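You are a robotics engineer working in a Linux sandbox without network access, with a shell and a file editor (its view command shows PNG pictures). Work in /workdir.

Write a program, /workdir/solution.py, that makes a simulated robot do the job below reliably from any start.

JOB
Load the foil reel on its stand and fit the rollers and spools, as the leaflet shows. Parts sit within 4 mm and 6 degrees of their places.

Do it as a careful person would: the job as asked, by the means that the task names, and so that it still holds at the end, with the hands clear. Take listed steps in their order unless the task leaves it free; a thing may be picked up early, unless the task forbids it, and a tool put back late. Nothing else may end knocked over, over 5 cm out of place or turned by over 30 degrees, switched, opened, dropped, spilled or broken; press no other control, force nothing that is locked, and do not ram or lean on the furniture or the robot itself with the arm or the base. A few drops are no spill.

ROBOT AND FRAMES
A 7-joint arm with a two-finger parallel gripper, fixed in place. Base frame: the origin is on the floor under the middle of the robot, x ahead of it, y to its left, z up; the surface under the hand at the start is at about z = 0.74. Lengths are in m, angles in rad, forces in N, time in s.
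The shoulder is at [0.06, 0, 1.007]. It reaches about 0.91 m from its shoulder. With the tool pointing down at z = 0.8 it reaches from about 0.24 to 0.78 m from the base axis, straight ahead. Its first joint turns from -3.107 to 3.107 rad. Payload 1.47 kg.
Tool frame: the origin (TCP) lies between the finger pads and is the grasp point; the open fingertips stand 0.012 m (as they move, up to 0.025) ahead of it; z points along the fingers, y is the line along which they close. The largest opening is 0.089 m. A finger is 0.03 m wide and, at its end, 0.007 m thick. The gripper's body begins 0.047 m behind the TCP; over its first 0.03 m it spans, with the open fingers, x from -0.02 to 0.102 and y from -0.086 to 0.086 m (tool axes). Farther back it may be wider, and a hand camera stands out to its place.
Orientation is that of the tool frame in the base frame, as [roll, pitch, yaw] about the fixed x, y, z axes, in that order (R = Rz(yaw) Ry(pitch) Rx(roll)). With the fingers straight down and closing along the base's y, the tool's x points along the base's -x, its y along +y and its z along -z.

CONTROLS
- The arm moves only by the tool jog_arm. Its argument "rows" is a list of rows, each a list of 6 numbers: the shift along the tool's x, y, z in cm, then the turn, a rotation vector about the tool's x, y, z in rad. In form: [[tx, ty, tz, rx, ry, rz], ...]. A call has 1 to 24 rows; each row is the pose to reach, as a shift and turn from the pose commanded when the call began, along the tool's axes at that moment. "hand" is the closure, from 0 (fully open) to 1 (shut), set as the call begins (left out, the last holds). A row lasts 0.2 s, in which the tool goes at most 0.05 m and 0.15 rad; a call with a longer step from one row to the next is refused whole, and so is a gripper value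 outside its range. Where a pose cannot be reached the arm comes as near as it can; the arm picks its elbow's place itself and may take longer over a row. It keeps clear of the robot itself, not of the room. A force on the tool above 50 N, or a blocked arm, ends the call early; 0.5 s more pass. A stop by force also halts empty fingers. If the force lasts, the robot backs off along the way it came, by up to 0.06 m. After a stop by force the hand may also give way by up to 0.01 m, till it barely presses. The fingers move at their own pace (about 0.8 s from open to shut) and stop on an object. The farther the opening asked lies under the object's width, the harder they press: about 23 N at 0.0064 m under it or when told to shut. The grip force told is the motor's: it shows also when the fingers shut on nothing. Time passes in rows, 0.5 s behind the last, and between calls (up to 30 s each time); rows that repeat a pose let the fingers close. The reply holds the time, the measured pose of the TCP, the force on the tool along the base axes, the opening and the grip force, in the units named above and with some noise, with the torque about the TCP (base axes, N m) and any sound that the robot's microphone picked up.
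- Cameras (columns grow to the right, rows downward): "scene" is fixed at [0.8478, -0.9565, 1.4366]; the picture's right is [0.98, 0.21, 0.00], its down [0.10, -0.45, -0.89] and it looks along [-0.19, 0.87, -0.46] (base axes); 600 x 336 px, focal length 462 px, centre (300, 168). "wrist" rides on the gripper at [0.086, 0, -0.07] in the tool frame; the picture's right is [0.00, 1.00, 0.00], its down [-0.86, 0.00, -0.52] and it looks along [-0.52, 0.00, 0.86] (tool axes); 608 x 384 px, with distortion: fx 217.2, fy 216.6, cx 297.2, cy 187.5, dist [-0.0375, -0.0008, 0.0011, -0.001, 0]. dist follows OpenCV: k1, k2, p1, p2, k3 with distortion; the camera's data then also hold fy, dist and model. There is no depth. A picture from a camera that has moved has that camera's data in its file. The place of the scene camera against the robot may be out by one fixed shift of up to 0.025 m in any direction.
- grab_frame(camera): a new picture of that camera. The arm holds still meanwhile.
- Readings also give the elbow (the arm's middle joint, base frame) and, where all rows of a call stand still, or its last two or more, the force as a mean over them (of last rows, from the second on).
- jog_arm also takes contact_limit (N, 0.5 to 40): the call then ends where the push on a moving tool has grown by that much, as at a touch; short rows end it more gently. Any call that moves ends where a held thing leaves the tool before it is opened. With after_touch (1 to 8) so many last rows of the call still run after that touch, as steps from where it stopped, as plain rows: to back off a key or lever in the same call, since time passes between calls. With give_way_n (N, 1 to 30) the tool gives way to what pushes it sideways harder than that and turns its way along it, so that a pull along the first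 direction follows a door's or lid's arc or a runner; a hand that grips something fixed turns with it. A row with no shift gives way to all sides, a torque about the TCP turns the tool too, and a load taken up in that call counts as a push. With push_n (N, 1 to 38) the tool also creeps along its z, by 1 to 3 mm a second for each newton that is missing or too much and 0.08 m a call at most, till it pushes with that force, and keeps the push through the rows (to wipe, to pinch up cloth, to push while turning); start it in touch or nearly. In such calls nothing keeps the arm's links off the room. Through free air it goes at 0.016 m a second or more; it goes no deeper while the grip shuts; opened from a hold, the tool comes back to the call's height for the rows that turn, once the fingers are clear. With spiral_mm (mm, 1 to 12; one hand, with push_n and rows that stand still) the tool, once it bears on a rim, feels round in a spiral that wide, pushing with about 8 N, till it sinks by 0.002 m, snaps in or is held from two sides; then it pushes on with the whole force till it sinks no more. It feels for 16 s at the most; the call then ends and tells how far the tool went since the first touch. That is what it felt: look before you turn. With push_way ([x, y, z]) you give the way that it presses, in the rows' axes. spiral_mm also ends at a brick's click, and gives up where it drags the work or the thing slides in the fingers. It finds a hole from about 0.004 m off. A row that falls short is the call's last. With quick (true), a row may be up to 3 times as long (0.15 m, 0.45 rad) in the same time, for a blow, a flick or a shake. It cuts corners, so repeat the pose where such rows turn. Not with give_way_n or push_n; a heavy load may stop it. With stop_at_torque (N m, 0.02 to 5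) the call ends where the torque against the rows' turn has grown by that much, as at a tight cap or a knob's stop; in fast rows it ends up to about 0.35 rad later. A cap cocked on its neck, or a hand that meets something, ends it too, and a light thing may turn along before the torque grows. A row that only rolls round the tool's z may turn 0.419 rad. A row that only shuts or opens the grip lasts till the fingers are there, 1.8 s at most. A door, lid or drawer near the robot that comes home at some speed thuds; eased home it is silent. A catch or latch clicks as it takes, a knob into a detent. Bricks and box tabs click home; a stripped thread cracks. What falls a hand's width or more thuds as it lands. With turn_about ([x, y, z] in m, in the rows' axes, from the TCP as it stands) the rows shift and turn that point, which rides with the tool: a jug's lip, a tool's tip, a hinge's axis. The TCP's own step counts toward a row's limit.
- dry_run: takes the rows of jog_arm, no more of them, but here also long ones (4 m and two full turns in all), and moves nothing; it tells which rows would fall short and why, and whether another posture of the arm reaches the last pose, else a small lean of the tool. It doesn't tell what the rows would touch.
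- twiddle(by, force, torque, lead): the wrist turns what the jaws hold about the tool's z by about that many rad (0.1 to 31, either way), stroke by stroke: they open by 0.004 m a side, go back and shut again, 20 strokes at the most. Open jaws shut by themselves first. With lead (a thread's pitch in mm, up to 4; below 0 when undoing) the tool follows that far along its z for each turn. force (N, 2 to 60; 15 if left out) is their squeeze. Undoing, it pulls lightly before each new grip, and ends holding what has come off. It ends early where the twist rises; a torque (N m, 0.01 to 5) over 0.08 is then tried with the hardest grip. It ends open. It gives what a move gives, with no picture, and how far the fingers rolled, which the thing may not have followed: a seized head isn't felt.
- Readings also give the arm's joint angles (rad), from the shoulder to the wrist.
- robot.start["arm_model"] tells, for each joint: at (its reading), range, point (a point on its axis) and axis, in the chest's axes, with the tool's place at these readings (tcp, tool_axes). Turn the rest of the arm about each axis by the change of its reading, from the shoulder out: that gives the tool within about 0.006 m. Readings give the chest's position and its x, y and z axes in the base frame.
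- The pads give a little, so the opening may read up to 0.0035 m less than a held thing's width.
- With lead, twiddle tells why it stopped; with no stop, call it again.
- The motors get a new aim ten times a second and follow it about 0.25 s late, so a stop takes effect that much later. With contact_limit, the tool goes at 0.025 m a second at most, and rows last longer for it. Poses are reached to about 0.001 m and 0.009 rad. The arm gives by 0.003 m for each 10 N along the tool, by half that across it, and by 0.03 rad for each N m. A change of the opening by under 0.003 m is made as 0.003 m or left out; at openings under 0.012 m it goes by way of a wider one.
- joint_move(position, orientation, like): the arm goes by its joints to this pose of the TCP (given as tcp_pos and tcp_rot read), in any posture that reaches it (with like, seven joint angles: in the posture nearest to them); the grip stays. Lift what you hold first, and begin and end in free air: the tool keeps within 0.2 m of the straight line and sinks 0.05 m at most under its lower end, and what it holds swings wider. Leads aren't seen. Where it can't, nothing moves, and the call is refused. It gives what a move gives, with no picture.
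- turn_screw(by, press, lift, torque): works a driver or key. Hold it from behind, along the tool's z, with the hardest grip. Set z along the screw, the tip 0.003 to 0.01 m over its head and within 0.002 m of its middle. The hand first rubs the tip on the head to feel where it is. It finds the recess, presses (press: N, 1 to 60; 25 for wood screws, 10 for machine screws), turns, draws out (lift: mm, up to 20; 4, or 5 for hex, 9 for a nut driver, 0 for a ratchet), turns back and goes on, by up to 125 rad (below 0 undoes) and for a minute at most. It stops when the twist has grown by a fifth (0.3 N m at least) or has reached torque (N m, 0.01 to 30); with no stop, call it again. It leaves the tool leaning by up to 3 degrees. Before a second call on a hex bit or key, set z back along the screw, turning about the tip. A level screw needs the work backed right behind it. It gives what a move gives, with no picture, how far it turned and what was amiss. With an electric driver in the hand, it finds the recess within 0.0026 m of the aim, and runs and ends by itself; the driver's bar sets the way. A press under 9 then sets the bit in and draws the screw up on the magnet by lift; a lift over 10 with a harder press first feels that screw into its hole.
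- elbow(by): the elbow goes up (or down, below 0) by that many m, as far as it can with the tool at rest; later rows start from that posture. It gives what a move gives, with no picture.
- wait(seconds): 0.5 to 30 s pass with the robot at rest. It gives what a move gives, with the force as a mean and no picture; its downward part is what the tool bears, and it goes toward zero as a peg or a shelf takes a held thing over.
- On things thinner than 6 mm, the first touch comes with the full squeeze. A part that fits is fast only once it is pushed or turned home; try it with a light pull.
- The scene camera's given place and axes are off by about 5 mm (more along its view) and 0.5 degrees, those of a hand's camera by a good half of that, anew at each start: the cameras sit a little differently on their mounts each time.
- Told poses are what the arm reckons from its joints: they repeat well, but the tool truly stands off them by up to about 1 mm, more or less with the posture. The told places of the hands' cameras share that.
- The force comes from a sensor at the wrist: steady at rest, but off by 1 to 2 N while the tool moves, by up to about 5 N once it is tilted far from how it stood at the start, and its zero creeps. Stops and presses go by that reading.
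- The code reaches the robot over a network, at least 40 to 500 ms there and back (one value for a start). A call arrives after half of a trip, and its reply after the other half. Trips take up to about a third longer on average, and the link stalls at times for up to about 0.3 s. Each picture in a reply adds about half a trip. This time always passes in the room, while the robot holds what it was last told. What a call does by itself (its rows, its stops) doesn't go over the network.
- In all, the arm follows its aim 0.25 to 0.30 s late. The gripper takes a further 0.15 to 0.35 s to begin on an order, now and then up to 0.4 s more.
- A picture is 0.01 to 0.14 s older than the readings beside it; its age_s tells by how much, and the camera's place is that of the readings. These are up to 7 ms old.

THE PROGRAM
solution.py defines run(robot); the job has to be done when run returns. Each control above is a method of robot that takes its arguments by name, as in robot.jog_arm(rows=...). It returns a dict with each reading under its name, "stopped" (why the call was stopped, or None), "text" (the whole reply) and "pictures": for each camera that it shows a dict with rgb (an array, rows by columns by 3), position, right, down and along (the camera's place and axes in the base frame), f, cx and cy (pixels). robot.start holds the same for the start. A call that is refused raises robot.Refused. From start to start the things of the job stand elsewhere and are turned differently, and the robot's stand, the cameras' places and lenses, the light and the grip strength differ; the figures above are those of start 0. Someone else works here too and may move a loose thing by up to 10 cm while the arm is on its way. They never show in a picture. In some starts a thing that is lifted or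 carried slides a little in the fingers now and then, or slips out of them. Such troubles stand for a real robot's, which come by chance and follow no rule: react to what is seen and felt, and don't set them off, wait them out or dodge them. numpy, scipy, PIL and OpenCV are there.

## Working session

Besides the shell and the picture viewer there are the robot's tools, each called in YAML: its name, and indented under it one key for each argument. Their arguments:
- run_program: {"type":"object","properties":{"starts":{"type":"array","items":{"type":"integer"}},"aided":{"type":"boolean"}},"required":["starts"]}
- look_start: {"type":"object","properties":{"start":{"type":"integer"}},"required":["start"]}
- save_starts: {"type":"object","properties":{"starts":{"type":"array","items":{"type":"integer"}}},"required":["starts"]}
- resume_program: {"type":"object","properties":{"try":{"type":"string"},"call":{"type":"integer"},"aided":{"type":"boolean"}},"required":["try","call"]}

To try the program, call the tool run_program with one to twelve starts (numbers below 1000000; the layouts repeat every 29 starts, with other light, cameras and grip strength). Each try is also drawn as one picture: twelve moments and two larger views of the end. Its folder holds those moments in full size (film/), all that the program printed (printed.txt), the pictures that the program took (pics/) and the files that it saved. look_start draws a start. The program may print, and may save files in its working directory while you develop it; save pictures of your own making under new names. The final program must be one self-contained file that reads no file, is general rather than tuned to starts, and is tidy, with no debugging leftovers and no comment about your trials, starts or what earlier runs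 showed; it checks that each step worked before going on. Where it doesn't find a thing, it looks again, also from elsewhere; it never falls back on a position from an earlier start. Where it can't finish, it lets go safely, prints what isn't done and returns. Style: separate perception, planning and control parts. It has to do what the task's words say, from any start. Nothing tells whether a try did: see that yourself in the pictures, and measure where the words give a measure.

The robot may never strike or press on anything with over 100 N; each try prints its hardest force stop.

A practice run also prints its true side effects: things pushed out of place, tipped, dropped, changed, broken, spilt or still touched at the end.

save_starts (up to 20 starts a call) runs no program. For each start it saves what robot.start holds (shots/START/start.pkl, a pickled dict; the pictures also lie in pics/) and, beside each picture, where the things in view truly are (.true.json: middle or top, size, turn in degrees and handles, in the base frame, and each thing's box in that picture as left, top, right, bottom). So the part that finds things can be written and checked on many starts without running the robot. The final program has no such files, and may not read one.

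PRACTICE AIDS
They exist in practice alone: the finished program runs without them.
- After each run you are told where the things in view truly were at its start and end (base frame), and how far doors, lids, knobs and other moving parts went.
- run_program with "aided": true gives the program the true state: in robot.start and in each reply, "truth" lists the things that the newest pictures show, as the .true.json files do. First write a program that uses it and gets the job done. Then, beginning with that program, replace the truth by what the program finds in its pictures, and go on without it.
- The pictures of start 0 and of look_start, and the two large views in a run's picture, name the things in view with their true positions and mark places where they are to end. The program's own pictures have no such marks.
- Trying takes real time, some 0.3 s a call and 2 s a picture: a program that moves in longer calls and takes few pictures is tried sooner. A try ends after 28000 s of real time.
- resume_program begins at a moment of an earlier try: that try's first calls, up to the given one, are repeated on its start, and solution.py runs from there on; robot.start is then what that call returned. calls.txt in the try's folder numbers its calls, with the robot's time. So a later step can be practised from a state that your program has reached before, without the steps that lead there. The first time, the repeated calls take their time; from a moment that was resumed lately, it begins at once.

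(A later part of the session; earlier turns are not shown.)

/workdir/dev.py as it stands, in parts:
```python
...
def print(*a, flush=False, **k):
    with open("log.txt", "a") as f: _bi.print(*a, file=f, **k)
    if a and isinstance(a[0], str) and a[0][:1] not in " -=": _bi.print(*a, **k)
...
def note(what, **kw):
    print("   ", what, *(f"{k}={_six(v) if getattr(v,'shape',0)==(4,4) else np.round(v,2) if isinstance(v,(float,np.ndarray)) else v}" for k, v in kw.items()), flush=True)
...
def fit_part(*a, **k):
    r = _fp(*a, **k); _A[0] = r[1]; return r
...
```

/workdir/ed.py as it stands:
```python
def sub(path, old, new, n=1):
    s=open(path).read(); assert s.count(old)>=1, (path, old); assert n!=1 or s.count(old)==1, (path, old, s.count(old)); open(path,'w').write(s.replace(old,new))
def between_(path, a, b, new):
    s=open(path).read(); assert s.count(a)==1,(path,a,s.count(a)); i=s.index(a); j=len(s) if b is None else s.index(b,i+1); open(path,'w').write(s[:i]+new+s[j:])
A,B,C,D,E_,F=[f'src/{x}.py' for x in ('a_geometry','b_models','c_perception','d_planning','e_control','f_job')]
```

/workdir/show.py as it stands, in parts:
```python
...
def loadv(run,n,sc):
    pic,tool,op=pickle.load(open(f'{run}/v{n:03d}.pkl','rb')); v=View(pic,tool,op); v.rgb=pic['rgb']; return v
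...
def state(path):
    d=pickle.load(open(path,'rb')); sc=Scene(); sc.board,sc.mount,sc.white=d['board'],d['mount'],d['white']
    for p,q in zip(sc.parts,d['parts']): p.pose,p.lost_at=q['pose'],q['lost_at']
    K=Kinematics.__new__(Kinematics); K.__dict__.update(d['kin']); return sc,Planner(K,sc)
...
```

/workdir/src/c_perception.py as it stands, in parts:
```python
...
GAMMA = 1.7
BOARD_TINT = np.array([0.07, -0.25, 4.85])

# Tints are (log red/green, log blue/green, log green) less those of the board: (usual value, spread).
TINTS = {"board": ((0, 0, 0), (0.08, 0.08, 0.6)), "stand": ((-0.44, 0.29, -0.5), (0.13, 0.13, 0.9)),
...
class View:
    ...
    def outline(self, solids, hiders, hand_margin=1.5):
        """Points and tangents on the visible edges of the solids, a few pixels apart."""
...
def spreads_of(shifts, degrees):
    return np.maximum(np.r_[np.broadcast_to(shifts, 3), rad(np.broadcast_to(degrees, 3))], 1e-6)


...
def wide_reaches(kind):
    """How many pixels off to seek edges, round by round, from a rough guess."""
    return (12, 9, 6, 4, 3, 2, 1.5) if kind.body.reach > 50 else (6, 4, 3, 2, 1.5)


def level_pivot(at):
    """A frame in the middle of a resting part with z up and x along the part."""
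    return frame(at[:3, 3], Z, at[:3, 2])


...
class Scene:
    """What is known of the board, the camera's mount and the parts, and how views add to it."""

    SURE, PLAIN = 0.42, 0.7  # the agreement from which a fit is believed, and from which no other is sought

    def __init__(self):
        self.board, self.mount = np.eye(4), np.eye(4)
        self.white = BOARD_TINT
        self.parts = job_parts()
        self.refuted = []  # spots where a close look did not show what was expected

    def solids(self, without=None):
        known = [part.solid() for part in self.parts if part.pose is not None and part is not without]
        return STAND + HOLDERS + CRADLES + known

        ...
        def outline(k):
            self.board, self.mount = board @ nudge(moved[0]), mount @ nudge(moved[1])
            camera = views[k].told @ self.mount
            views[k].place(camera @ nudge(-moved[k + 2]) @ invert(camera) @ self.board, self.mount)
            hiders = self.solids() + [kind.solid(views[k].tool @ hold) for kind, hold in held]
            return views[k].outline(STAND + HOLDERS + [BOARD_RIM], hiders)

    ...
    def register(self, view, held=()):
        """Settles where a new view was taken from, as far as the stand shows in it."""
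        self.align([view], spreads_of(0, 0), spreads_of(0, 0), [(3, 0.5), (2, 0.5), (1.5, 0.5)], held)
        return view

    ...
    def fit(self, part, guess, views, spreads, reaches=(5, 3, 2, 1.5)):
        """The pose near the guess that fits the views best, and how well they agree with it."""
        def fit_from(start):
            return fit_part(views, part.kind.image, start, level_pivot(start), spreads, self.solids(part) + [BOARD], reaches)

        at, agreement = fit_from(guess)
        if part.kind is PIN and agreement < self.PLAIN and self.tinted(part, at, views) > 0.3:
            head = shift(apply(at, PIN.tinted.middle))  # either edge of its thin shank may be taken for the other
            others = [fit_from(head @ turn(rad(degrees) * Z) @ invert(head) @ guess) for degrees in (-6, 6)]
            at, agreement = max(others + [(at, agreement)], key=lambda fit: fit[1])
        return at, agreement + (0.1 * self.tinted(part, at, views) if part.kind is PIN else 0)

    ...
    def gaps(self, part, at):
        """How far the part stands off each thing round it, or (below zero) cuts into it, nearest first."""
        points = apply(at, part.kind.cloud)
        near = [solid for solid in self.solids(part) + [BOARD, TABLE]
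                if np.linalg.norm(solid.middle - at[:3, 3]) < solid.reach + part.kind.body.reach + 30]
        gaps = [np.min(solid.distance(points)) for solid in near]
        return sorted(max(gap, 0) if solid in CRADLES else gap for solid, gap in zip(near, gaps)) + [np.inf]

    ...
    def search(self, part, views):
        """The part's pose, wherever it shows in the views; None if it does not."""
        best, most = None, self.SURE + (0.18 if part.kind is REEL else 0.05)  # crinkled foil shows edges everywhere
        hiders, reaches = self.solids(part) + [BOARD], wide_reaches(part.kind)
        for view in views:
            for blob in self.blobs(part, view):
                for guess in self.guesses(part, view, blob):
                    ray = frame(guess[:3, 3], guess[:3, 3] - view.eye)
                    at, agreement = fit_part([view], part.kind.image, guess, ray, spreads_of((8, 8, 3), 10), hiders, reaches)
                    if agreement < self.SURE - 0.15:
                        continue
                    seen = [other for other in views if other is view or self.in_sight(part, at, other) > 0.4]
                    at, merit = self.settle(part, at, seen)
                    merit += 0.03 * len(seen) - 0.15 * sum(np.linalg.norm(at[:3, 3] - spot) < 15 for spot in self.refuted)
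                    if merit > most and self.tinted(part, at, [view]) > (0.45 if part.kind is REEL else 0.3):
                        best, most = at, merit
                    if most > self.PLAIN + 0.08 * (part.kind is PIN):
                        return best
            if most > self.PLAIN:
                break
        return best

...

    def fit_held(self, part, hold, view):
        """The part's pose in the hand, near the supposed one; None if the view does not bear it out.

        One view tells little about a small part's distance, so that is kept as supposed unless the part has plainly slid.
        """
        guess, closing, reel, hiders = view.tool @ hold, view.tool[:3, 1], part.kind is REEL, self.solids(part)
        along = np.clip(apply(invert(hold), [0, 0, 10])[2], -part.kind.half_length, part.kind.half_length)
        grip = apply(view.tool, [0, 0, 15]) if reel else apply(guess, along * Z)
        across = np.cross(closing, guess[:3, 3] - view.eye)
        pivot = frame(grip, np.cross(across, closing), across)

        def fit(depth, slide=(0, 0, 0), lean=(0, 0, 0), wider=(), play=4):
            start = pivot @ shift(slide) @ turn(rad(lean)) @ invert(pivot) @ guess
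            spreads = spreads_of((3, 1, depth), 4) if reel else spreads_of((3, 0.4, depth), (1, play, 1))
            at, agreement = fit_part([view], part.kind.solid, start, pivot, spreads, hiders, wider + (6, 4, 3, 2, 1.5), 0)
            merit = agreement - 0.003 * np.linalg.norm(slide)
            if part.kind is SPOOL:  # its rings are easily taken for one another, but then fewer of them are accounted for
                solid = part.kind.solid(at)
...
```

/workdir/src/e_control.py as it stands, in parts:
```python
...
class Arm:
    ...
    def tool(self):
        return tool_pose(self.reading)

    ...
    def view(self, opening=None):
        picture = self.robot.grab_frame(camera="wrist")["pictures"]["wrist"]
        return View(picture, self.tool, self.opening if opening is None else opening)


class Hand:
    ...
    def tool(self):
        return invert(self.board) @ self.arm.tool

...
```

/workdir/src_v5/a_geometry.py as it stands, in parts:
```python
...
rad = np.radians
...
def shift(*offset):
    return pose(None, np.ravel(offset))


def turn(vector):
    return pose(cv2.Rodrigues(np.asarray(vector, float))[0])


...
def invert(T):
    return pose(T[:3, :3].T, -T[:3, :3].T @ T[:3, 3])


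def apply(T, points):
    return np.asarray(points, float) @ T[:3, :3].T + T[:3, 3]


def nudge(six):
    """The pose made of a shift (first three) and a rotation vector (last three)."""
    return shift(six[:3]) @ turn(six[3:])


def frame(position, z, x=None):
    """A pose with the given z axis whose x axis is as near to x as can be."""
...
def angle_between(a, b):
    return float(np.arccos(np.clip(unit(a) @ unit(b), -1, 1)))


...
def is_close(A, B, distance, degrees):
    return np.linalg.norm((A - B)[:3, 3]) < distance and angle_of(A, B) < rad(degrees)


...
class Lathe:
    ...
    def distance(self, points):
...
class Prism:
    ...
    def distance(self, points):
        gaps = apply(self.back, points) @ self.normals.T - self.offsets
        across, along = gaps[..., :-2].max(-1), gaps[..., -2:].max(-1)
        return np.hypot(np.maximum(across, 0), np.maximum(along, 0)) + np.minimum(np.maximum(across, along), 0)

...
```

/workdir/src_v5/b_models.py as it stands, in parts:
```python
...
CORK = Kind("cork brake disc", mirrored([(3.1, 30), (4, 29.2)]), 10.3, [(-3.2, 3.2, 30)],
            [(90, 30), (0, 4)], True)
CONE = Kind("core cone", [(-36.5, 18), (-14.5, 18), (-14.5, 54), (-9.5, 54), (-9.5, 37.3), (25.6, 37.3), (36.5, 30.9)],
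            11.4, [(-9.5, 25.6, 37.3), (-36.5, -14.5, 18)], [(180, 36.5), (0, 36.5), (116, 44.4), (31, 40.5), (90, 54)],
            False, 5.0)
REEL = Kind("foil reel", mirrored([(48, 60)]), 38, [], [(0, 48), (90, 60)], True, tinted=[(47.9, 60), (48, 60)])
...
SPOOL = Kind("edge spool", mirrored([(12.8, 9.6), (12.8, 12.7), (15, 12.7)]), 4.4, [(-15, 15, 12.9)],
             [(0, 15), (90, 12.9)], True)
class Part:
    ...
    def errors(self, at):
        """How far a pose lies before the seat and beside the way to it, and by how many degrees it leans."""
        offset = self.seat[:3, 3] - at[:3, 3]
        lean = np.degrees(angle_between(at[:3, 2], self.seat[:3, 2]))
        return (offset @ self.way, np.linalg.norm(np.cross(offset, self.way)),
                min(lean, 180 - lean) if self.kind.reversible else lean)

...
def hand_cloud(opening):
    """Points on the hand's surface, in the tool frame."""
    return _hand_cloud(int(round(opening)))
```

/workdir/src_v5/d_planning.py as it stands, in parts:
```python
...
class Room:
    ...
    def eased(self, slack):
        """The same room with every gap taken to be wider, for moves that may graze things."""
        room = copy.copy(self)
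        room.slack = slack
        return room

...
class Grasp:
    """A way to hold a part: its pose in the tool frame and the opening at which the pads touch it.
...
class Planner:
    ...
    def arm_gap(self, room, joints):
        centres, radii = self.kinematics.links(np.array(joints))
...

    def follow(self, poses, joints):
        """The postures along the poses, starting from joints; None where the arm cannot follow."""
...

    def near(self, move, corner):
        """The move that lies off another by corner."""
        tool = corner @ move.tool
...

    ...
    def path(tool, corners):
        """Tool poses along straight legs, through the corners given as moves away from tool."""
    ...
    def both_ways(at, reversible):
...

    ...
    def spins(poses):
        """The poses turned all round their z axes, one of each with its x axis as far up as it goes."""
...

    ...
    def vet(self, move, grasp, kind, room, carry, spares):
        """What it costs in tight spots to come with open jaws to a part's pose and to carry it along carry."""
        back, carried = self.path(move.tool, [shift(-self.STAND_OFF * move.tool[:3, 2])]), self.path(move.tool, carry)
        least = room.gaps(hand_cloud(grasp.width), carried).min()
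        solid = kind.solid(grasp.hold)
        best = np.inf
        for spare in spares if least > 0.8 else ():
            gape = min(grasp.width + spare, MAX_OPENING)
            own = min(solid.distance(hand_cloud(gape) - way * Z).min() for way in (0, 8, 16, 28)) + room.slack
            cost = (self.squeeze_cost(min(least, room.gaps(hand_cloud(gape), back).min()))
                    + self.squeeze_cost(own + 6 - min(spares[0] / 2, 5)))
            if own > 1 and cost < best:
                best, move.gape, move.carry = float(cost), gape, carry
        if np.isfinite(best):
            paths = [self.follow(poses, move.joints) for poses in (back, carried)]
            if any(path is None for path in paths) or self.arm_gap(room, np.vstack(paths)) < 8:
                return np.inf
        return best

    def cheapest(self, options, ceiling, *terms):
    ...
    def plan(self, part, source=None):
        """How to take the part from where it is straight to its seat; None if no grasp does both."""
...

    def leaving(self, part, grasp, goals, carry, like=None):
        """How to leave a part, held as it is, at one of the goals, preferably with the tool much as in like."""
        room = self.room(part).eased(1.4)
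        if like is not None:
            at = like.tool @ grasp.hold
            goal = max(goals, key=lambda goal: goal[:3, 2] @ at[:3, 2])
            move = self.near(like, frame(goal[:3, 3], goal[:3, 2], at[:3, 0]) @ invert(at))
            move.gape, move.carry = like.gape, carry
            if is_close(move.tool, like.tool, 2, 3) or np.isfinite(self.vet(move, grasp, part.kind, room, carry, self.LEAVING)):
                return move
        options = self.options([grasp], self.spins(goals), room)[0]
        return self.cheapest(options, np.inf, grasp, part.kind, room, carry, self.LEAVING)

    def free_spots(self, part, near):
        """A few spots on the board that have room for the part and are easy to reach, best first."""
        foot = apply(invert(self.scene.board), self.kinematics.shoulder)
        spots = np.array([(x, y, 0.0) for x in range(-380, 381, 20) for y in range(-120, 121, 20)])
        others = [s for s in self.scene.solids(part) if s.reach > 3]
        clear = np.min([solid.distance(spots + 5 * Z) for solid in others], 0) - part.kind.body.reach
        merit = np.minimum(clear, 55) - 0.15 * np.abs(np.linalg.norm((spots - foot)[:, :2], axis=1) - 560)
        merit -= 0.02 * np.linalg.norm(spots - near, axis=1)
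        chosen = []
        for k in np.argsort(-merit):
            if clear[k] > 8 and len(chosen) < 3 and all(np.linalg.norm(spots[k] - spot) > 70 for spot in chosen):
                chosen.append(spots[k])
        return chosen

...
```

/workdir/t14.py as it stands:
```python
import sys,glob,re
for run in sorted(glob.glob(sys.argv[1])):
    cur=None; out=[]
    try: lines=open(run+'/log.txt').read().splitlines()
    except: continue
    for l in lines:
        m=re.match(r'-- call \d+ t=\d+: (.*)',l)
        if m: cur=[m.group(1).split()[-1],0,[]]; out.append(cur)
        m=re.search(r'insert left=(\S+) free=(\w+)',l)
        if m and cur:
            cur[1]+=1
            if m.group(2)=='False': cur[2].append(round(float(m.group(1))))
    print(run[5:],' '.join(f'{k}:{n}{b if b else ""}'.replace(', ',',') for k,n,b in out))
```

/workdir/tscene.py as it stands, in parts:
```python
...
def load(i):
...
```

```bash
cd /workdir; export OMP_NUM_THREADS=1 OPENBLAS_NUM_THREADS=1; python - <<'E'
from ed import *
between_(C, "    def fit_held(self, part, hold, view):", None, '''    def fit_held(self, part, hold, view):
        """The part's pose in the hand, near the supposed one; None if the view does not bear it out."""
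        guess, closing = view.tool @ hold, view.tool[:3, 1]
        along = np.clip(apply(invert(hold), [0, 0, 10])[2], -part.kind.half_length, part.kind.half_length)
        grip = apply(view.tool, [0, 0, 15]) if part.kind is REEL else apply(guess, along * Z)
        across = np.cross(closing, guess[:3, 3] - view.eye)
        pivot = frame(grip, np.cross(across, closing), across)  # y from pad to pad, z about along the line of sight
        at = (fit_hanging if part.kind is REEL else fit_clamped)(part.kind, view, guess, pivot, self.solids(part))
        return None if at is None else invert(view.tool) @ at
''')
sub(C, '''def level_pivot(at):''', '''def fit_hanging(kind, view, guess, pivot, hiders):
    """The pose of a part that is held by its wall and may droop any way, from fits round the guess and round the best so far."""
    chance, grip = np.random.default_rng(0), pivot[:3, 3]
    best, most, best_agreement = guess, -np.inf, 0
    for k in range(80):
        start, scatter = (best, 0.5) if k % 2 else (guess, 0.6 + k / 25 if k else 0)
        start = pivot @ nudge(scatter * chance.normal(0, spreads_of((1.5, 1, 2), 3))) @ invert(pivot) @ start
        at, agreement = fit_part([view], kind.solid, start, pivot, spreads_of((3, 1, 3), 4), hiders, wide_reaches(kind), 0)
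        merit = agreement - 0.01 * np.linalg.norm(apply(at @ invert(guess), grip) - grip)
        if merit > most:
            best, most, best_agreement = at, merit, agreement
        if k >= 10 and best_agreement > PLAIN - 0.002 * k:
            break
    note("fit_held", loose=best_agreement)
    return best if best_agreement > SURE + 0.05 else None


def fit_clamped(kind, view, guess, pivot, hiders):
    """The pose of a part that the pads hold squarely, so that it can only slide and turn between them.

    One view tells little about a small part's distance, so that is kept as guessed unless the part has plainly slid.
    """
    def fit(depth, slide=(0, 0, 0), lean=0, wider=(), play=4):
        start = pivot @ shift(slide) @ turn(rad(lean) * Y) @ invert(pivot) @ guess
        spreads = spreads_of((3, 0.4, depth), (1, play, 1))
        at, agreement = fit_part([view], kind.solid, start, pivot, spreads, hiders, wider + (6, 4, 3, 2, 1.5), 0)
        merit = agreement - 0.003 * np.linalg.norm(slide)
        if kind is SPOOL:  # its rings are easily taken for one another, but then fewer of them are accounted for
            solid = kind.solid(at)
            merit *= len(view.outline([solid], hiders + [solid], 0)[0])
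        return merit, at, agreement

    def best_of(slides, leans, depth=3, wider=()):
        fits = [fit(depth, slide, lean, wider) for slide, lean in itertools.product(slides, leans)]
        return max(fits, key=lambda fit: fit[0])[1:]

    leans = range(-8, 9, 4) if kind is SPOOL else [0]
    (kept, firm), (at, agreement) = (best_of([0 * X], leans, depth) for depth in (0.1, 3))
    if kind is SPOOL and angle_between(kept[:3, 2], guess[:3, 2]) < rad(3.5):
        kept = fit(0.1, play=0.2)[1]  # it is too short to show so small a lean truly
    axis, wider = guess[:3, 2] @ pivot[:3, :3], {CONE: (20, 14, 9), CORK: (10,)}.get(kind, ())
    for length, width, enough in ((12, 6, 0.54), (6 * min(kind.half_length // 6 + 2, 6), 12, 0.62)):
        if agreement > enough:
            break
        slides = [along * axis + across * np.cross(axis, Y)
                  for along in np.arange(-length, length + 1, 6) for across in range(-width, width + 1, 6)]
        at, agreement = best_of(slides, range(-24, 25, 12), wider=wider)
    slide = np.abs((invert(pivot) @ at @ invert(guess) @ pivot)[:3, 3])
    note("fit_held", firm=firm, loose=agreement, slide=slide)
    if slide[0] < 2.5 and slide[2] < 4.5 and firm > max(SURE - 0.1, agreement - 0.15):
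        return kept
    return at if agreement > SURE else None


def level_pivot(at):''')
sub(C, '''    SURE, PLAIN = 0.42, 0.7  # the agreement from which a fit is believed, and from which no other is sought

''', '')
sub(C, '''BOARD_TINT = np.array([0.07, -0.25, 4.85])
''', '''BOARD_TINT = np.array([0.07, -0.25, 4.85])
SURE, PLAIN = 0.42, 0.7  # the share of a fit's edges that must show for it to be believed, and for no other to be sought
''')
s=open(C).read().replace('self.SURE','SURE').replace('self.PLAIN','PLAIN'); open(C,'w').write(s)

between_(D, "    def leaving(self, part, grasp, goals, carry, like=None):", "    def free_spots(", '''    def leaving(self, part, grasp, goals, carry, like=None):
        """How to leave a part, held as it is, at one of the goals, preferably with the tool much as in like."""
        room = self.room(part).eased(1.4)
        if like is not None:
            at = like.tool @ grasp.hold
            goal = max(goals, key=lambda goal: goal[:3, 2] @ at[:3, 2])
            lean = max(angle_between(goal[:3, 2], at[:3, 2]), 1e-6)
            for askew in (0, 1, 2) if part.kind is REEL else (0,):  # its core has play on the cone
                axis = goal[:3, 2] + min(rad(askew) / lean, 1) * (at - goal)[:3, 2]
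                move = self.near(like, frame(goal[:3, 3], axis, at[:3, 0]) @ invert(at))
                move.gape, move.carry = like.gape, carry
                if is_close(move.tool, like.tool, 2, 3) or np.isfinite(self.vet(move, grasp, part.kind, room, carry, self.LEAVING)):
                    return move
        options = self.options([grasp], self.spins(goals), room)[0]
        return self.cheapest(options, np.inf, grasp, part.kind, room, carry, self.LEAVING)

''')
E
grep -n "SURE\|PLAIN" src/[def]*.py dev.py; cat > t24.py <<'E'
from show import *
import tscene
D=pickle.load(open('reelviews.pkl','rb')); last=None
for i,(run,call,n,hold,k,l) in enumerate(D):
    if k>0 or i%2!=int(sys.argv[1]) and 0: continue
    if hash(run)%2!=int(sys.argv[1]) and 0: continue
    if not run.startswith(tuple(sys.argv[2:])): continue
    sc,P=state(f'{run}/state{call:03d}.pkl'); p=sc.parts[2]; p.pose=p.cradle
    g,take,leave=P.plan(p); p.pose=None
    if np.abs(g.hold-hold).max()>0.1: continue
    v=loadv(run,n,sc); sc.register(v,[(p.kind,hold)]); t=time.time()
    h=sc.fit_held(p,hold,v); t=time.time()-t
    if h is None: print(run,n,None); continue
    r=P.leaving(p,Grasp(h,g.width,top=g.top),P.both_ways(p.goal,True),leave.carry,leave)
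    print(run[5:],n,f'{t:.1f}s',np.r_[h[:3,3]-hold[:3,3],np.degrees(np.cross(hold[:3,2],h[:3,2]))].round(1),'NONE' if r is None else (round(r.cost,1), (r.tool-leave.tool)[:3,3].round(1), round(p.errors(r.tool@h)[2],1), r.gape),flush=True)
E
(python t24.py 0 runs/01 runs/020 runs/025_start14 runs/025_start15 > v/o0.txt &  python t24.py 1 runs/025_start16 runs/027 > v/o1.txt; wait); cat v/o0.txt v/o1.txt | sed 's/np.float64//g; s/  */ /g'
```

```text
017_start58 17 0.8s [ 1.5 -0.8 -0.6 -0.5 0.3 0.7] (0.0, array([0.1, 1.4, 1.3]), (0.0), (32.100397983985815))
017_start58 21 0.8s [ 0.9 -0.1 0.1 -0.3 -0.4 0.1] (0.0, array([0.5, 1. , 0.1]), (0.0), (32.100397983985815))
017_start58 25 0.8s [ 1.3 -1. 1.3 -0.8 0.1 0.8] (0.0, array([1.2, 0.1, 1.7]), (0.0), (32.100397983985815))
018_start87 17 0.8s [ 2.2 -0.4 0.3 -0.6 -0.1 0.6] (0.0, array([1.1, 1.6, 0.5]), (0.0), (32.100397983985815))
018_start89 17 0.8s [ 0.2 0.1 0.2 -0.5 -1.4 -0.1] (0.0, array([ 0.2, 1.6, -0.2]), (0.0), (32.100397983985815))
018_start91 18 0.8s [ 1.6 0.3 0.8 -1.3 -0.6 1. ] (0.0, array([0.4, 1.3, 0.8]), (0.0), (32.100397983985815))
019_start111 18 0.7s [ 1.9 0.2 -0.2 -0.8 0.7 1.1] (0.0, array([0.1, 0.9, 0.8]), (0.0), (32.100397983985815))
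019_start114 18 0.7s [ 1.5 -0.1 -0.1 -0.5 -0.3 0.4] (0.0, array([0.6, 1.4, 0.2]), (0.0), (32.100397983985815))
019_start115 17 0.8s [ 2.4 -0.1 0.1 -0.8 -0.3 0.7] (0.0, array([1. , 2. , 0.4]), (0.0), (30.100397983985815))
019_start97 17 0.8s [ 0.1 -0.2 -0.4 -0.4 -1.6 -0.3] (0.0, array([-0.1, 1.1, 0.1]), (1.0), (32.100397983985815))
019_start97 21 0.8s [ 0.9 -0.7 -0.4 -0.6 -1. 0.2] (0.0, array([0.5, 1.2, 0.5]), (1.0), (32.100397983985815))
020_start125 17 0.8s [ 1.3 -0.2 0.4 -0.6 -0.8 0.3] (0.0, array([0.9, 1.7, 0.3]), (0.0), (32.100397983985815))
020_start126 20 0.7s [ 0.5 -0.7 -0.1 -0.4 -1.8 -0.3] (0.0, array([0.5, 1.4, 0.4]), (1.0), (32.100397983985815))
020_start128 17 0.9s [ 2.3 0.2 -0.2 -0.6 0. 0.6] (0.0, array([ 0.8, 1.7, -0.1]), (0.0), (32.100397983985815))
020_start129 17 0.8s [ 2.1 -0.4 0.7 -0.8 0.4 0.9] (0.0, array([1. , 0.8, 1. ]), (0.0), (32.100397983985815))
020_start138 34 0.8s [ 0.6 -0.2 -0.1 -0.3 -1. -0.1] (0.0, array([0.4, 1.6, 0. ]), (0.0), (32.100397983985815))
025_start146 17 0.8s [ 2.3 -0. 0.3 -0.8 -0.2 0.7] (0.0, array([1. , 1.7, 0.4]), (0.0), (30.100397983985815))
025_start148 17 0.8s [ 2.6 0.1 0.7 -1.1 -0.6 0.9] (0.0, array([1.3, 2.1, 0.4]), (0.0), (30.100397983985815))
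025_start150 22 1.7s [ 3.6 1.4 4.7 -3.4 -2.3 2.6] (0.0, array([2.4, 2.3, 1.5]), (0.0), (30.100397983985815))
025_start152 17 0.8s [ 2.5 -0.5 1.9 -1.3 1.3 1.9] (0.0, array([ 1.2, -0.8, 2.3]), (0.0), (35.100397983985815))
025_start153 17 0.7s [ 1.5 -0.8 -0.4 -0.8 -0.8 0.5] (0.0, array([0.3, 2.4, 1.1]), (0.0), (32.100397983985815))
025_start159 18 0.7s [ 1.2 0.1 -0.2 -0.5 -0.6 0.3] (0.0, array([0.3, 1.6, 0. ]), (0.0), (32.100397983985815))
025_start160 19 0.6s [ 2.1 0.2 0. -0.7 0.6 0.9] (0.0, array([0.5, 0.9, 0.5]), (0.0), (32.100397983985815))
025_start161 17 0.8s [ 1. -0.3 1.2 -0.7 0.2 0.8] (0.0, array([ 0.8, -0.2, 1. ]), (0.0), (32.100397983985815))
025_start162 18 0.7s [ 0.5 -0.6 0.7 -0.5 -0.5 0.3] (0.0, array([0.6, 0.5, 0.8]), (0.0), (32.100397983985815))
025_start163 17 0.8s [ 2.7 0.9 1.4 -1.9 -0.3 1.8] (0.0, array([0.6, 1.4, 0.9]), (0.0), (32.100397983985815))
025_start164 24 0.8s [ 1.4 -0.3 -0.9 -0.4 -0.5 0.2] (0.0, array([ 0.4, 1.6, -0.1]), (0.7), (32.100397983985815))
027_start165 18 0.7s [ 1.2 -0.2 -0.3 -0.2 -0.9 -0.2] (0.0, array([ 0.7, 1.1, -0.2]), (0.9), (32.100397983985815))
027_start166 18 0.8s [ 0.7 -1.1 0.2 -0.6 -0.5 0.4] (0.0, array([0.5, 1.2, 1.4]), (0.0), (32.100397983985815))
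027_start166 25 0.7s [ 0.4 -1.3 -1. 0.1 -0.1 -0.1] (0.0, array([0.1, 1.2, 1. ]), (0.0), (32.100397983985815))
027_start167 17 0.9s [ 1.8 -0. 1.5 -1.5 -0.1 1.4] (0.0, array([0.7, 0.7, 1.5]), (0.0), (32.100397983985815))
027_start168 18 0.9s [ 2.5 0.6 0.4 -1.5 0.6 1.7] (0.0, array([0. , 1. , 1.2]), (0.0), (32.100397983985815))
027_start170 18 0.8s [ 0.5 -0.7 -0.1 -0.3 -1.3 -0.2] (0.0, array([0.4, 0.9, 0.5]), (1.0), (32.100397983985815))
027_start171 18 0.8s [ 2.8 1.3 1.7 -1.7 -0.3 1.6] (0.0, array([1. , 1.2, 0.3]), (0.0), (32.100397983985815))
027_start171 24 0.9s [-1.9 0.7 5.5 -2.3 -6.6 -0.3] NONE
027_start171 28 0.8s [ 2.6 0.2 0.1 -1.4 -1.2 0.9] NONE
027_start172 17 0.7s [ 2.4 -0.2 0.1 -0.8 -0.3 0.7] (0.0, array([1. , 2. , 0.5]), (0.0), (30.100397983985815))
027_start174 18 1.0s [ 1.6 -0.6 1. -1.4 -0.2 1.3] (0.0, array([0.5, 1. , 2. ]), (0.0), (35.100397983985815))
027_start176 18 0.8s [ 2.2 0.5 0.4 -0.9 -0. 0.8] (0.0, array([0.8, 1.4, 0.1]), (0.0), (32.100397983985815))
027_start178 29 1.0s [-0.9 -1.5 -0.4 -0.1 -0.4 -0. ] (0.0, array([-0.5, 0.4, 1.8]), (0.0), (32.100397983985815))
```

```bash
cd /workdir; export OMP_NUM_THREADS=1 OPENBLAS_NUM_THREADS=1; cat > t25.py <<'E'
from show import *
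for run,st,n in (('runs/027_start171',170,28),('runs/027_start171',126,24),('runs/027_start166',90,18)):
    sc,P=state(f'{run}/state{st:03d}.pkl'); p=sc.parts[2]; p.pose=p.cradle
    g,take,leave=P.plan(p); p.pose=None
    v=loadv(run,n,sc); sc.register(v,[(p.kind,g.hold)])
    h=sc.fit_held(p,g.hold,v)
    room=P.room(p).eased(1.4); goals=P.both_ways(p.goal,True)
    for hh in (g.hold,h):
      at=leave.tool@hh; goal=max(goals,key=lambda goal:goal[:3,2]@at[:3,2]); lean=max(angle_between(goal[:3, 2], at[:3, 2]), 1e-6)
      for askew in (0,1,2) if hh is h else (0,):
        axis = goal[:3, 2] + min(rad(askew) / lean, 1) * (at - goal)[:3, 2]
        move=P.near(leave,frame(goal[:3,3],axis,at[:3,0])@invert(at))
        back,carried=P.path(move.tool,[shift(-P.STAND_OFF*move.tool[:3,2])]),P.path(move.tool,leave.carry)
        solid=p.kind.solid(hh)
        paths=[P.follow(x,move.joints) for x in (back,carried)]
        c=hand_cloud(g.width+4); d=np.min([s.distance(apply(move.tool,c)) for s in sc.solids(p)],0)
        print(run[5:],n,askew,'least',room.gaps(hand_cloud(g.width),carried).min().round(1),'own',np.array([min(solid.distance(hand_cloud(g.width+sp)-w*Z).min() for w in (0,8,16,28))+1.4 for sp in (9,6,4)]),'back',np.array([room.gaps(hand_cloud(g.width+sp),back).min() for sp in (9,6,4)]),[x is not None for x in paths], P.arm_gap(room,np.vstack([x for x in paths if x is not None])).round(1), 'pt',c[d.argmin()],apply(move.tool,c[d.argmin()]),d.min().round(1))
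E
python t25.py
```

```text
Traceback (most recent call last):
  File "/workdir/t25.py", line 16, in <module>
    c=hand_cloud(g.width+4); d=np.min([s.distance(apply(move.tool,c)) for s in sc.solids(p)],0)
                               ~~~~~~^^^^^^^^^^^^^^^^^^^^^^^^^^^^^^^^^^^^^^^^^^^^^^^^^^^^^^^^^^
ValueError: setting an array element with a sequence. The requested array has an inhomogeneous shape after 1 dimensions. The detected shape was (42,) + inhomogeneous part.
```

```bash
cd /workdir; export OMP_NUM_THREADS=1 OPENBLAS_NUM_THREADS=1; sed -i 's/for s in sc.solids(p)\],0)/for s in sc.solids(p) if s.reach>3],0)/' t25.py; python t25.py
```

```text
027_start171 28 0 least 3.7 own [4.42 3.45 2.78] back [1.79 2.66 2.83] [True, True] 8.8 pt [-13.   -33.6  -17.73] [ 39.97  70.99 101.55] 1.4
027_start171 28 0 least 1.5 own [3.28 1.97 1.29] back [-1.   -1.    0.78] [True, True] 7.0 pt [-13.   -33.6  -17.73] [ 41.74  74.51 102.3 ] -0.7
027_start171 28 1 least 1.9 own [3.28 1.97 1.29] back [-1.    0.33  0.8 ] [True, True] 6.6 pt [-13.   -33.6  -17.73] [ 41.74  73.57 101.42] -0.7
027_start171 28 2 least 1.9 own [3.28 1.97 1.29] back [-1.    0.68  0.93] [True, True] 6.5 pt [-13.   -33.6  -17.73] [ 41.72  72.62 100.54] -0.5
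027_start171 24 0 least 3.7 own [4.42 3.45 2.78] back [1.79 2.66 2.83] [True, True] 8.8 pt [-13.   -33.6  -17.73] [ 39.97  70.99 101.55] 1.4
027_start171 24 0 least 0.7 own [4.25 3.11 2.6 ] back [-2.6 -1.  -1. ] [True, True] -8.3 pt [-13.   -33.6  -17.73] [ 43.46  74.78 101.4 ] -1.5
027_start171 24 1 least 1.9 own [4.25 3.11 2.6 ] back [-1.    0.4   0.84] [True, True] -5.4 pt [-13.   -33.6  -17.73] [ 43.35  73.46 101.36] -0.7
027_start171 24 2 least 2.7 own [4.25 3.11 2.6 ] back [1.   1.45 1.81] [True, True] -2.4 pt [-13.   -33.6  -17.73] [ 43.23  72.14 101.32] 0.3
027_start166 18 0 least 3.7 own [4.42 3.45 2.78] back [1.79 2.66 2.83] [True, True] 8.9 pt [-13.   -33.6  -17.73] [ 39.97  70.99 101.55] 1.4
027_start166 18 0 least 3.8 own [3.67 2.37 1.48] back [1.81 2.38 2.81] [True, True] 9.0 pt [-13.   -33.6  -17.73] [ 40.96  72.31 103.1 ] 1.4
027_start166 18 1 least 3.9 own [3.67 2.37 1.48] back [2.2  2.57 2.95] [True, True] 8.9 pt [-13.   -33.6  -17.73] [ 40.95  71.49 102.39] 1.5
027_start166 18 2 least 3.9 own [3.67 2.37 1.48] back [2.2  2.57 2.95] [True, True] 8.9 pt [-13.   -33.6  -17.73] [ 40.95  71.49 102.39] 1.5
```

```bash
cd /workdir; export OMP_NUM_THREADS=1 OPENBLAS_NUM_THREADS=1; python - <<'E'
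from ed import *
between_(D, "    def leaving(self, part, grasp, goals, carry, like=None):", "    def free_spots(", '''    def leaving(self, part, grasp, goals, carry, like=None):
        """How to leave a part, held as it is, at one of the goals, preferably with the tool much as in like."""
        room = self.room(part).eased(2.6 if part.kind is REEL else 1.4)
        if like is not None:
            at = like.tool @ grasp.hold
            goal = max(goals, key=lambda goal: goal[:3, 2] @ at[:3, 2])
            lean, moves = max(angle_between(goal[:3, 2], at[:3, 2]), 1e-6), []
            for askew in (0, 1, 2) if part.kind is REEL else (0,):  # its core has some degrees of play on the cone
                axis = goal[:3, 2] + min(rad(askew) / lean, 1) * (at - goal)[:3, 2]
                move = self.near(like, frame(goal[:3, 3], axis, at[:3, 0]) @ invert(at))
                move.gape, move.carry = like.gape, carry
                if is_close(move.tool, like.tool, 2, 3):
                    return move
                moves.append((0.3 * askew + self.vet(move, grasp, part.kind, room, carry, self.LEAVING), move))
            cost, move = min(moves, key=lambda entry: entry[0])
            if np.isfinite(cost):
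                return move
        options = self.options([grasp], self.spins(goals), room)[0]
        return self.cheapest(options, np.inf, grasp, part.kind, room, carry, self.LEAVING)

''')
sub(D,"self.arm_gap(room, np.vstack(paths)) < 8:","self.arm_gap(room, np.vstack(paths)) < 8 - 2 * room.slack:")
E
(python t24.py 0 runs/019 runs/020 runs/025_start15 > v/o0.txt &  python t24.py 1 runs/025_start16 runs/027 > v/o1.txt; wait); cat v/o0.txt v/o1.txt | sed 's/np.float64//g; s/  */ /g'
```

```text
019_start111 18 0.6s [ 1.9 0.2 -0.2 -0.8 0.7 1.1] (0.0, array([0.1, 0.9, 0.8]), (0.0), (32.100397983985815))
019_start114 18 0.6s [ 1.5 -0.1 -0.1 -0.5 -0.3 0.4] (0.0, array([0.6, 1.4, 0.2]), (0.0), (32.100397983985815))
019_start115 17 0.8s [ 2.4 -0.1 0.1 -0.8 -0.3 0.7] (0.0, array([1. , 2. , 0.4]), (0.0), (30.100397983985815))
019_start97 17 0.9s [ 0.1 -0.2 -0.4 -0.4 -1.6 -0.3] (0.0, array([-0.1, 1.1, 0.1]), (1.0), (32.100397983985815))
019_start97 21 0.7s [ 0.9 -0.7 -0.4 -0.6 -1. 0.2] (0.0, array([0.5, 1.2, 0.5]), (1.0), (32.100397983985815))
020_start125 17 0.7s [ 1.3 -0.2 0.4 -0.6 -0.8 0.3] (0.0, array([0.9, 1.7, 0.3]), (0.0), (32.100397983985815))
020_start126 20 0.7s [ 0.5 -0.7 -0.1 -0.4 -1.8 -0.3] (0.0, array([0.5, 1.4, 0.4]), (1.0), (32.100397983985815))
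020_start128 17 0.8s [ 2.3 0.2 -0.2 -0.6 0. 0.6] (0.0, array([ 0.8, 1.7, -0.1]), (0.0), (32.100397983985815))
020_start129 17 0.7s [ 2.1 -0.4 0.7 -0.8 0.4 0.9] (0.0, array([1. , 0.8, 1. ]), (0.0), (32.100397983985815))
020_start138 34 0.6s [ 0.6 -0.2 -0.1 -0.3 -1. -0.1] (0.0, array([0.4, 1.6, 0. ]), (0.0), (32.100397983985815))
025_start150 22 1.7s [ 3.6 1.4 4.7 -3.4 -2.3 2.6] (0.0, array([2.4, 2.3, 1.5]), (0.0), (30.100397983985815))
025_start152 17 0.8s [ 2.5 -0.5 1.9 -1.3 1.3 1.9] (0.0, array([ 1.2, -0.8, 2.3]), (0.0), (35.100397983985815))
025_start153 17 0.8s [ 1.5 -0.8 -0.4 -0.8 -0.8 0.5] (0.0, array([0.9, 1.6, 0.5]), (1.0), (32.100397983985815))
025_start159 18 0.6s [ 1.2 0.1 -0.2 -0.5 -0.6 0.3] (0.0, array([0.3, 1.6, 0. ]), (0.0), (32.100397983985815))
025_start160 19 0.7s [ 2.1 0.2 0. -0.7 0.6 0.9] (0.0, array([0.5, 0.9, 0.5]), (0.0), (32.100397983985815))
025_start161 17 0.7s [ 1. -0.3 1.2 -0.7 0.2 0.8] (0.0, array([ 0.8, -0.2, 1. ]), (0.0), (32.100397983985815))
025_start162 18 0.8s [ 0.5 -0.6 0.7 -0.5 -0.5 0.3] (0.0, array([0.6, 0.5, 0.8]), (0.0), (32.100397983985815))
025_start163 17 0.7s [ 2.7 0.9 1.4 -1.9 -0.3 1.8] (0.0, array([0.6, 1.4, 0.9]), (0.0), (32.100397983985815))
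025_start164 24 0.9s [ 1.4 -0.3 -0.9 -0.4 -0.5 0.2] (0.0, array([ 0.4, 1.6, -0.1]), (0.7), (32.100397983985815))
027_start165 18 0.7s [ 1.2 -0.2 -0.3 -0.2 -0.9 -0.2] (0.0, array([ 0.7, 1.1, -0.2]), (0.9), (32.100397983985815))
027_start166 18 0.7s [ 0.7 -1.1 0.2 -0.6 -0.5 0.4] (0.0, array([0.5, 1.2, 1.4]), (0.0), (32.100397983985815))
027_start166 25 0.7s [ 0.4 -1.3 -1. 0.1 -0.1 -0.1] (0.0, array([0.1, 1.2, 1. ]), (0.0), (32.100397983985815))
027_start167 17 0.8s [ 1.8 -0. 1.5 -1.5 -0.1 1.4] (0.0, array([0.7, 0.7, 1.5]), (0.0), (32.100397983985815))
027_start168 18 0.7s [ 2.5 0.6 0.4 -1.5 0.6 1.7] (0.0, array([0. , 1. , 1.2]), (0.0), (32.100397983985815))
027_start170 18 0.7s [ 0.5 -0.7 -0.1 -0.3 -1.3 -0.2] (0.0, array([0.4, 0.9, 0.5]), (1.0), (32.100397983985815))
027_start171 18 0.7s [ 2.8 1.3 1.7 -1.7 -0.3 1.6] (0.0, array([1. , 1.2, 0.3]), (0.0), (32.100397983985815))
027_start171 24 0.9s [-1.9 0.7 5.5 -2.3 -6.6 -0.3] ((2.5), array([ 2.2, 11.3, -1.8]), (0.0), (30.100397983985815))
027_start171 28 0.8s [ 2.6 0.2 0.1 -1.4 -1.2 0.9] (0.0, array([0.6, 3.2, 0.5]), (0.0), (30.100397983985815))
027_start172 17 0.6s [ 2.4 -0.2 0.1 -0.8 -0.3 0.7] (0.0, array([1. , 2. , 0.5]), (0.0), (30.100397983985815))
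027_start174 18 0.7s [ 1.6 -0.6 1. -1.4 -0.2 1.3] (0.0, array([1.2, 0.7, 1. ]), (1.0), (32.100397983985815))
027_start176 18 0.6s [ 2.2 0.5 0.4 -0.9 -0. 0.8] (0.0, array([0.8, 1.4, 0.1]), (0.0), (32.100397983985815))
027_start178 29 0.8s [-0.9 -1.5 -0.4 -0.1 -0.4 -0. ] (0.0, array([-0.5, 0.4, 1.8]), (0.0), (32.100397983985815))
```

```bash
cd /workdir; export OMP_NUM_THREADS=1 OPENBLAS_NUM_THREADS=1; python t14.py 'runs/027*' | cut -c1-230; grep -h "final" runs/027*/log.txt | awk '{print}' | sed 's/.*final //; s/errors=//' | tr -d '[]' | awk '{n=NF; k=$1" "$2; a=$(n-2); b=$(n-1); c=$n; if(a<0)a=-a; if(a>A[k])A[k]=a; if(b>B[k])B[k]=b; if(c>C[k])C[k]=c} END{for(k in A) print k,A[k],B[k],C[k]}'
```

```text
027_start165 disc:8 cone:8 reel:5 cone:6 collar:4 pin:5[1] roller:4 roller:4 spool:6 spool:6
027_start166 disc:8 cone:8 reel:0 reel:5 cone:6 collar:4 pin:5 roller:5[8] roller:5 spool:6 spool:5[18,22]
027_start167 disc:8 cone:8 reel:5 cone:6 collar:4 pin:5 roller:4 roller:4 spool:6[4] spool:8[32]
027_start168 disc:8 cone:8 reel:5 cone:6 collar:15[33,33,15,15,15,15,15,15,16,15] pin:5 roller:4[1] roller:4 spool:6 spool:11[35,34,35,34,34,23,23]
027_start169 disc:8 cone:8 reel:0 reel:5 cone:0 cone:6 collar:0 collar:0 collar:0 collar:4 pin:5 roller:4 roller:0 roller:4 spool:0 spool:8[32] spool:10[32,32,33]
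027_start170 disc:8 cone:8 reel:5 cone:6 collar:4 pin:0 pin:5 roller:4 roller:4 spool:10[33,33,33] spool:6
027_start171 disc:8 cone:8 reel:0 reel:0 reel:5 cone:6 collar:4 pin:0 pin:5[2] roller:4 roller:4[0] spool:6 spool:6
027_start172 disc:8 cone:8 reel:5 cone:6 collar:4 pin:7[24] roller:4 roller:4 spool:6[0] spool:6[0]
027_start173 disc:8 cone:8 reel:0 reel:5 cone:6 collar:4 pin:0 pin:7[23] roller:4 roller:4 spool:0 spool:6 spool:0 spool:6
027_start174 disc:8 cone:8 reel:5 cone:6 collar:4 pin:5 roller:4 roller:4 spool:6 spool:6
027_start176 disc:8 cone:8 reel:5 cone:6 collar:4 pin:0 pin:5 roller:4 roller:4[1] spool:7[32] spool:6
027_start178 disc:8 cone:8 reel:0 reel:0 reel:5 cone:6 collar:6[14,12,15,14] collar:2 pin:5 roller:4 roller:4 spool:13[33,24,24,27,33,23,22] spool:6[5]
cork brake 0.42 0.77 0.88
brass collar 0.52 1.59 1.33
lock pin 0.84 0.98 1.39
guide roller 0.4 1.55 0.95
foil reel 0.28 1.78 0.19
core cone 0.84 1.53 0.28
edge spool 0.62 0.92 1.14
```

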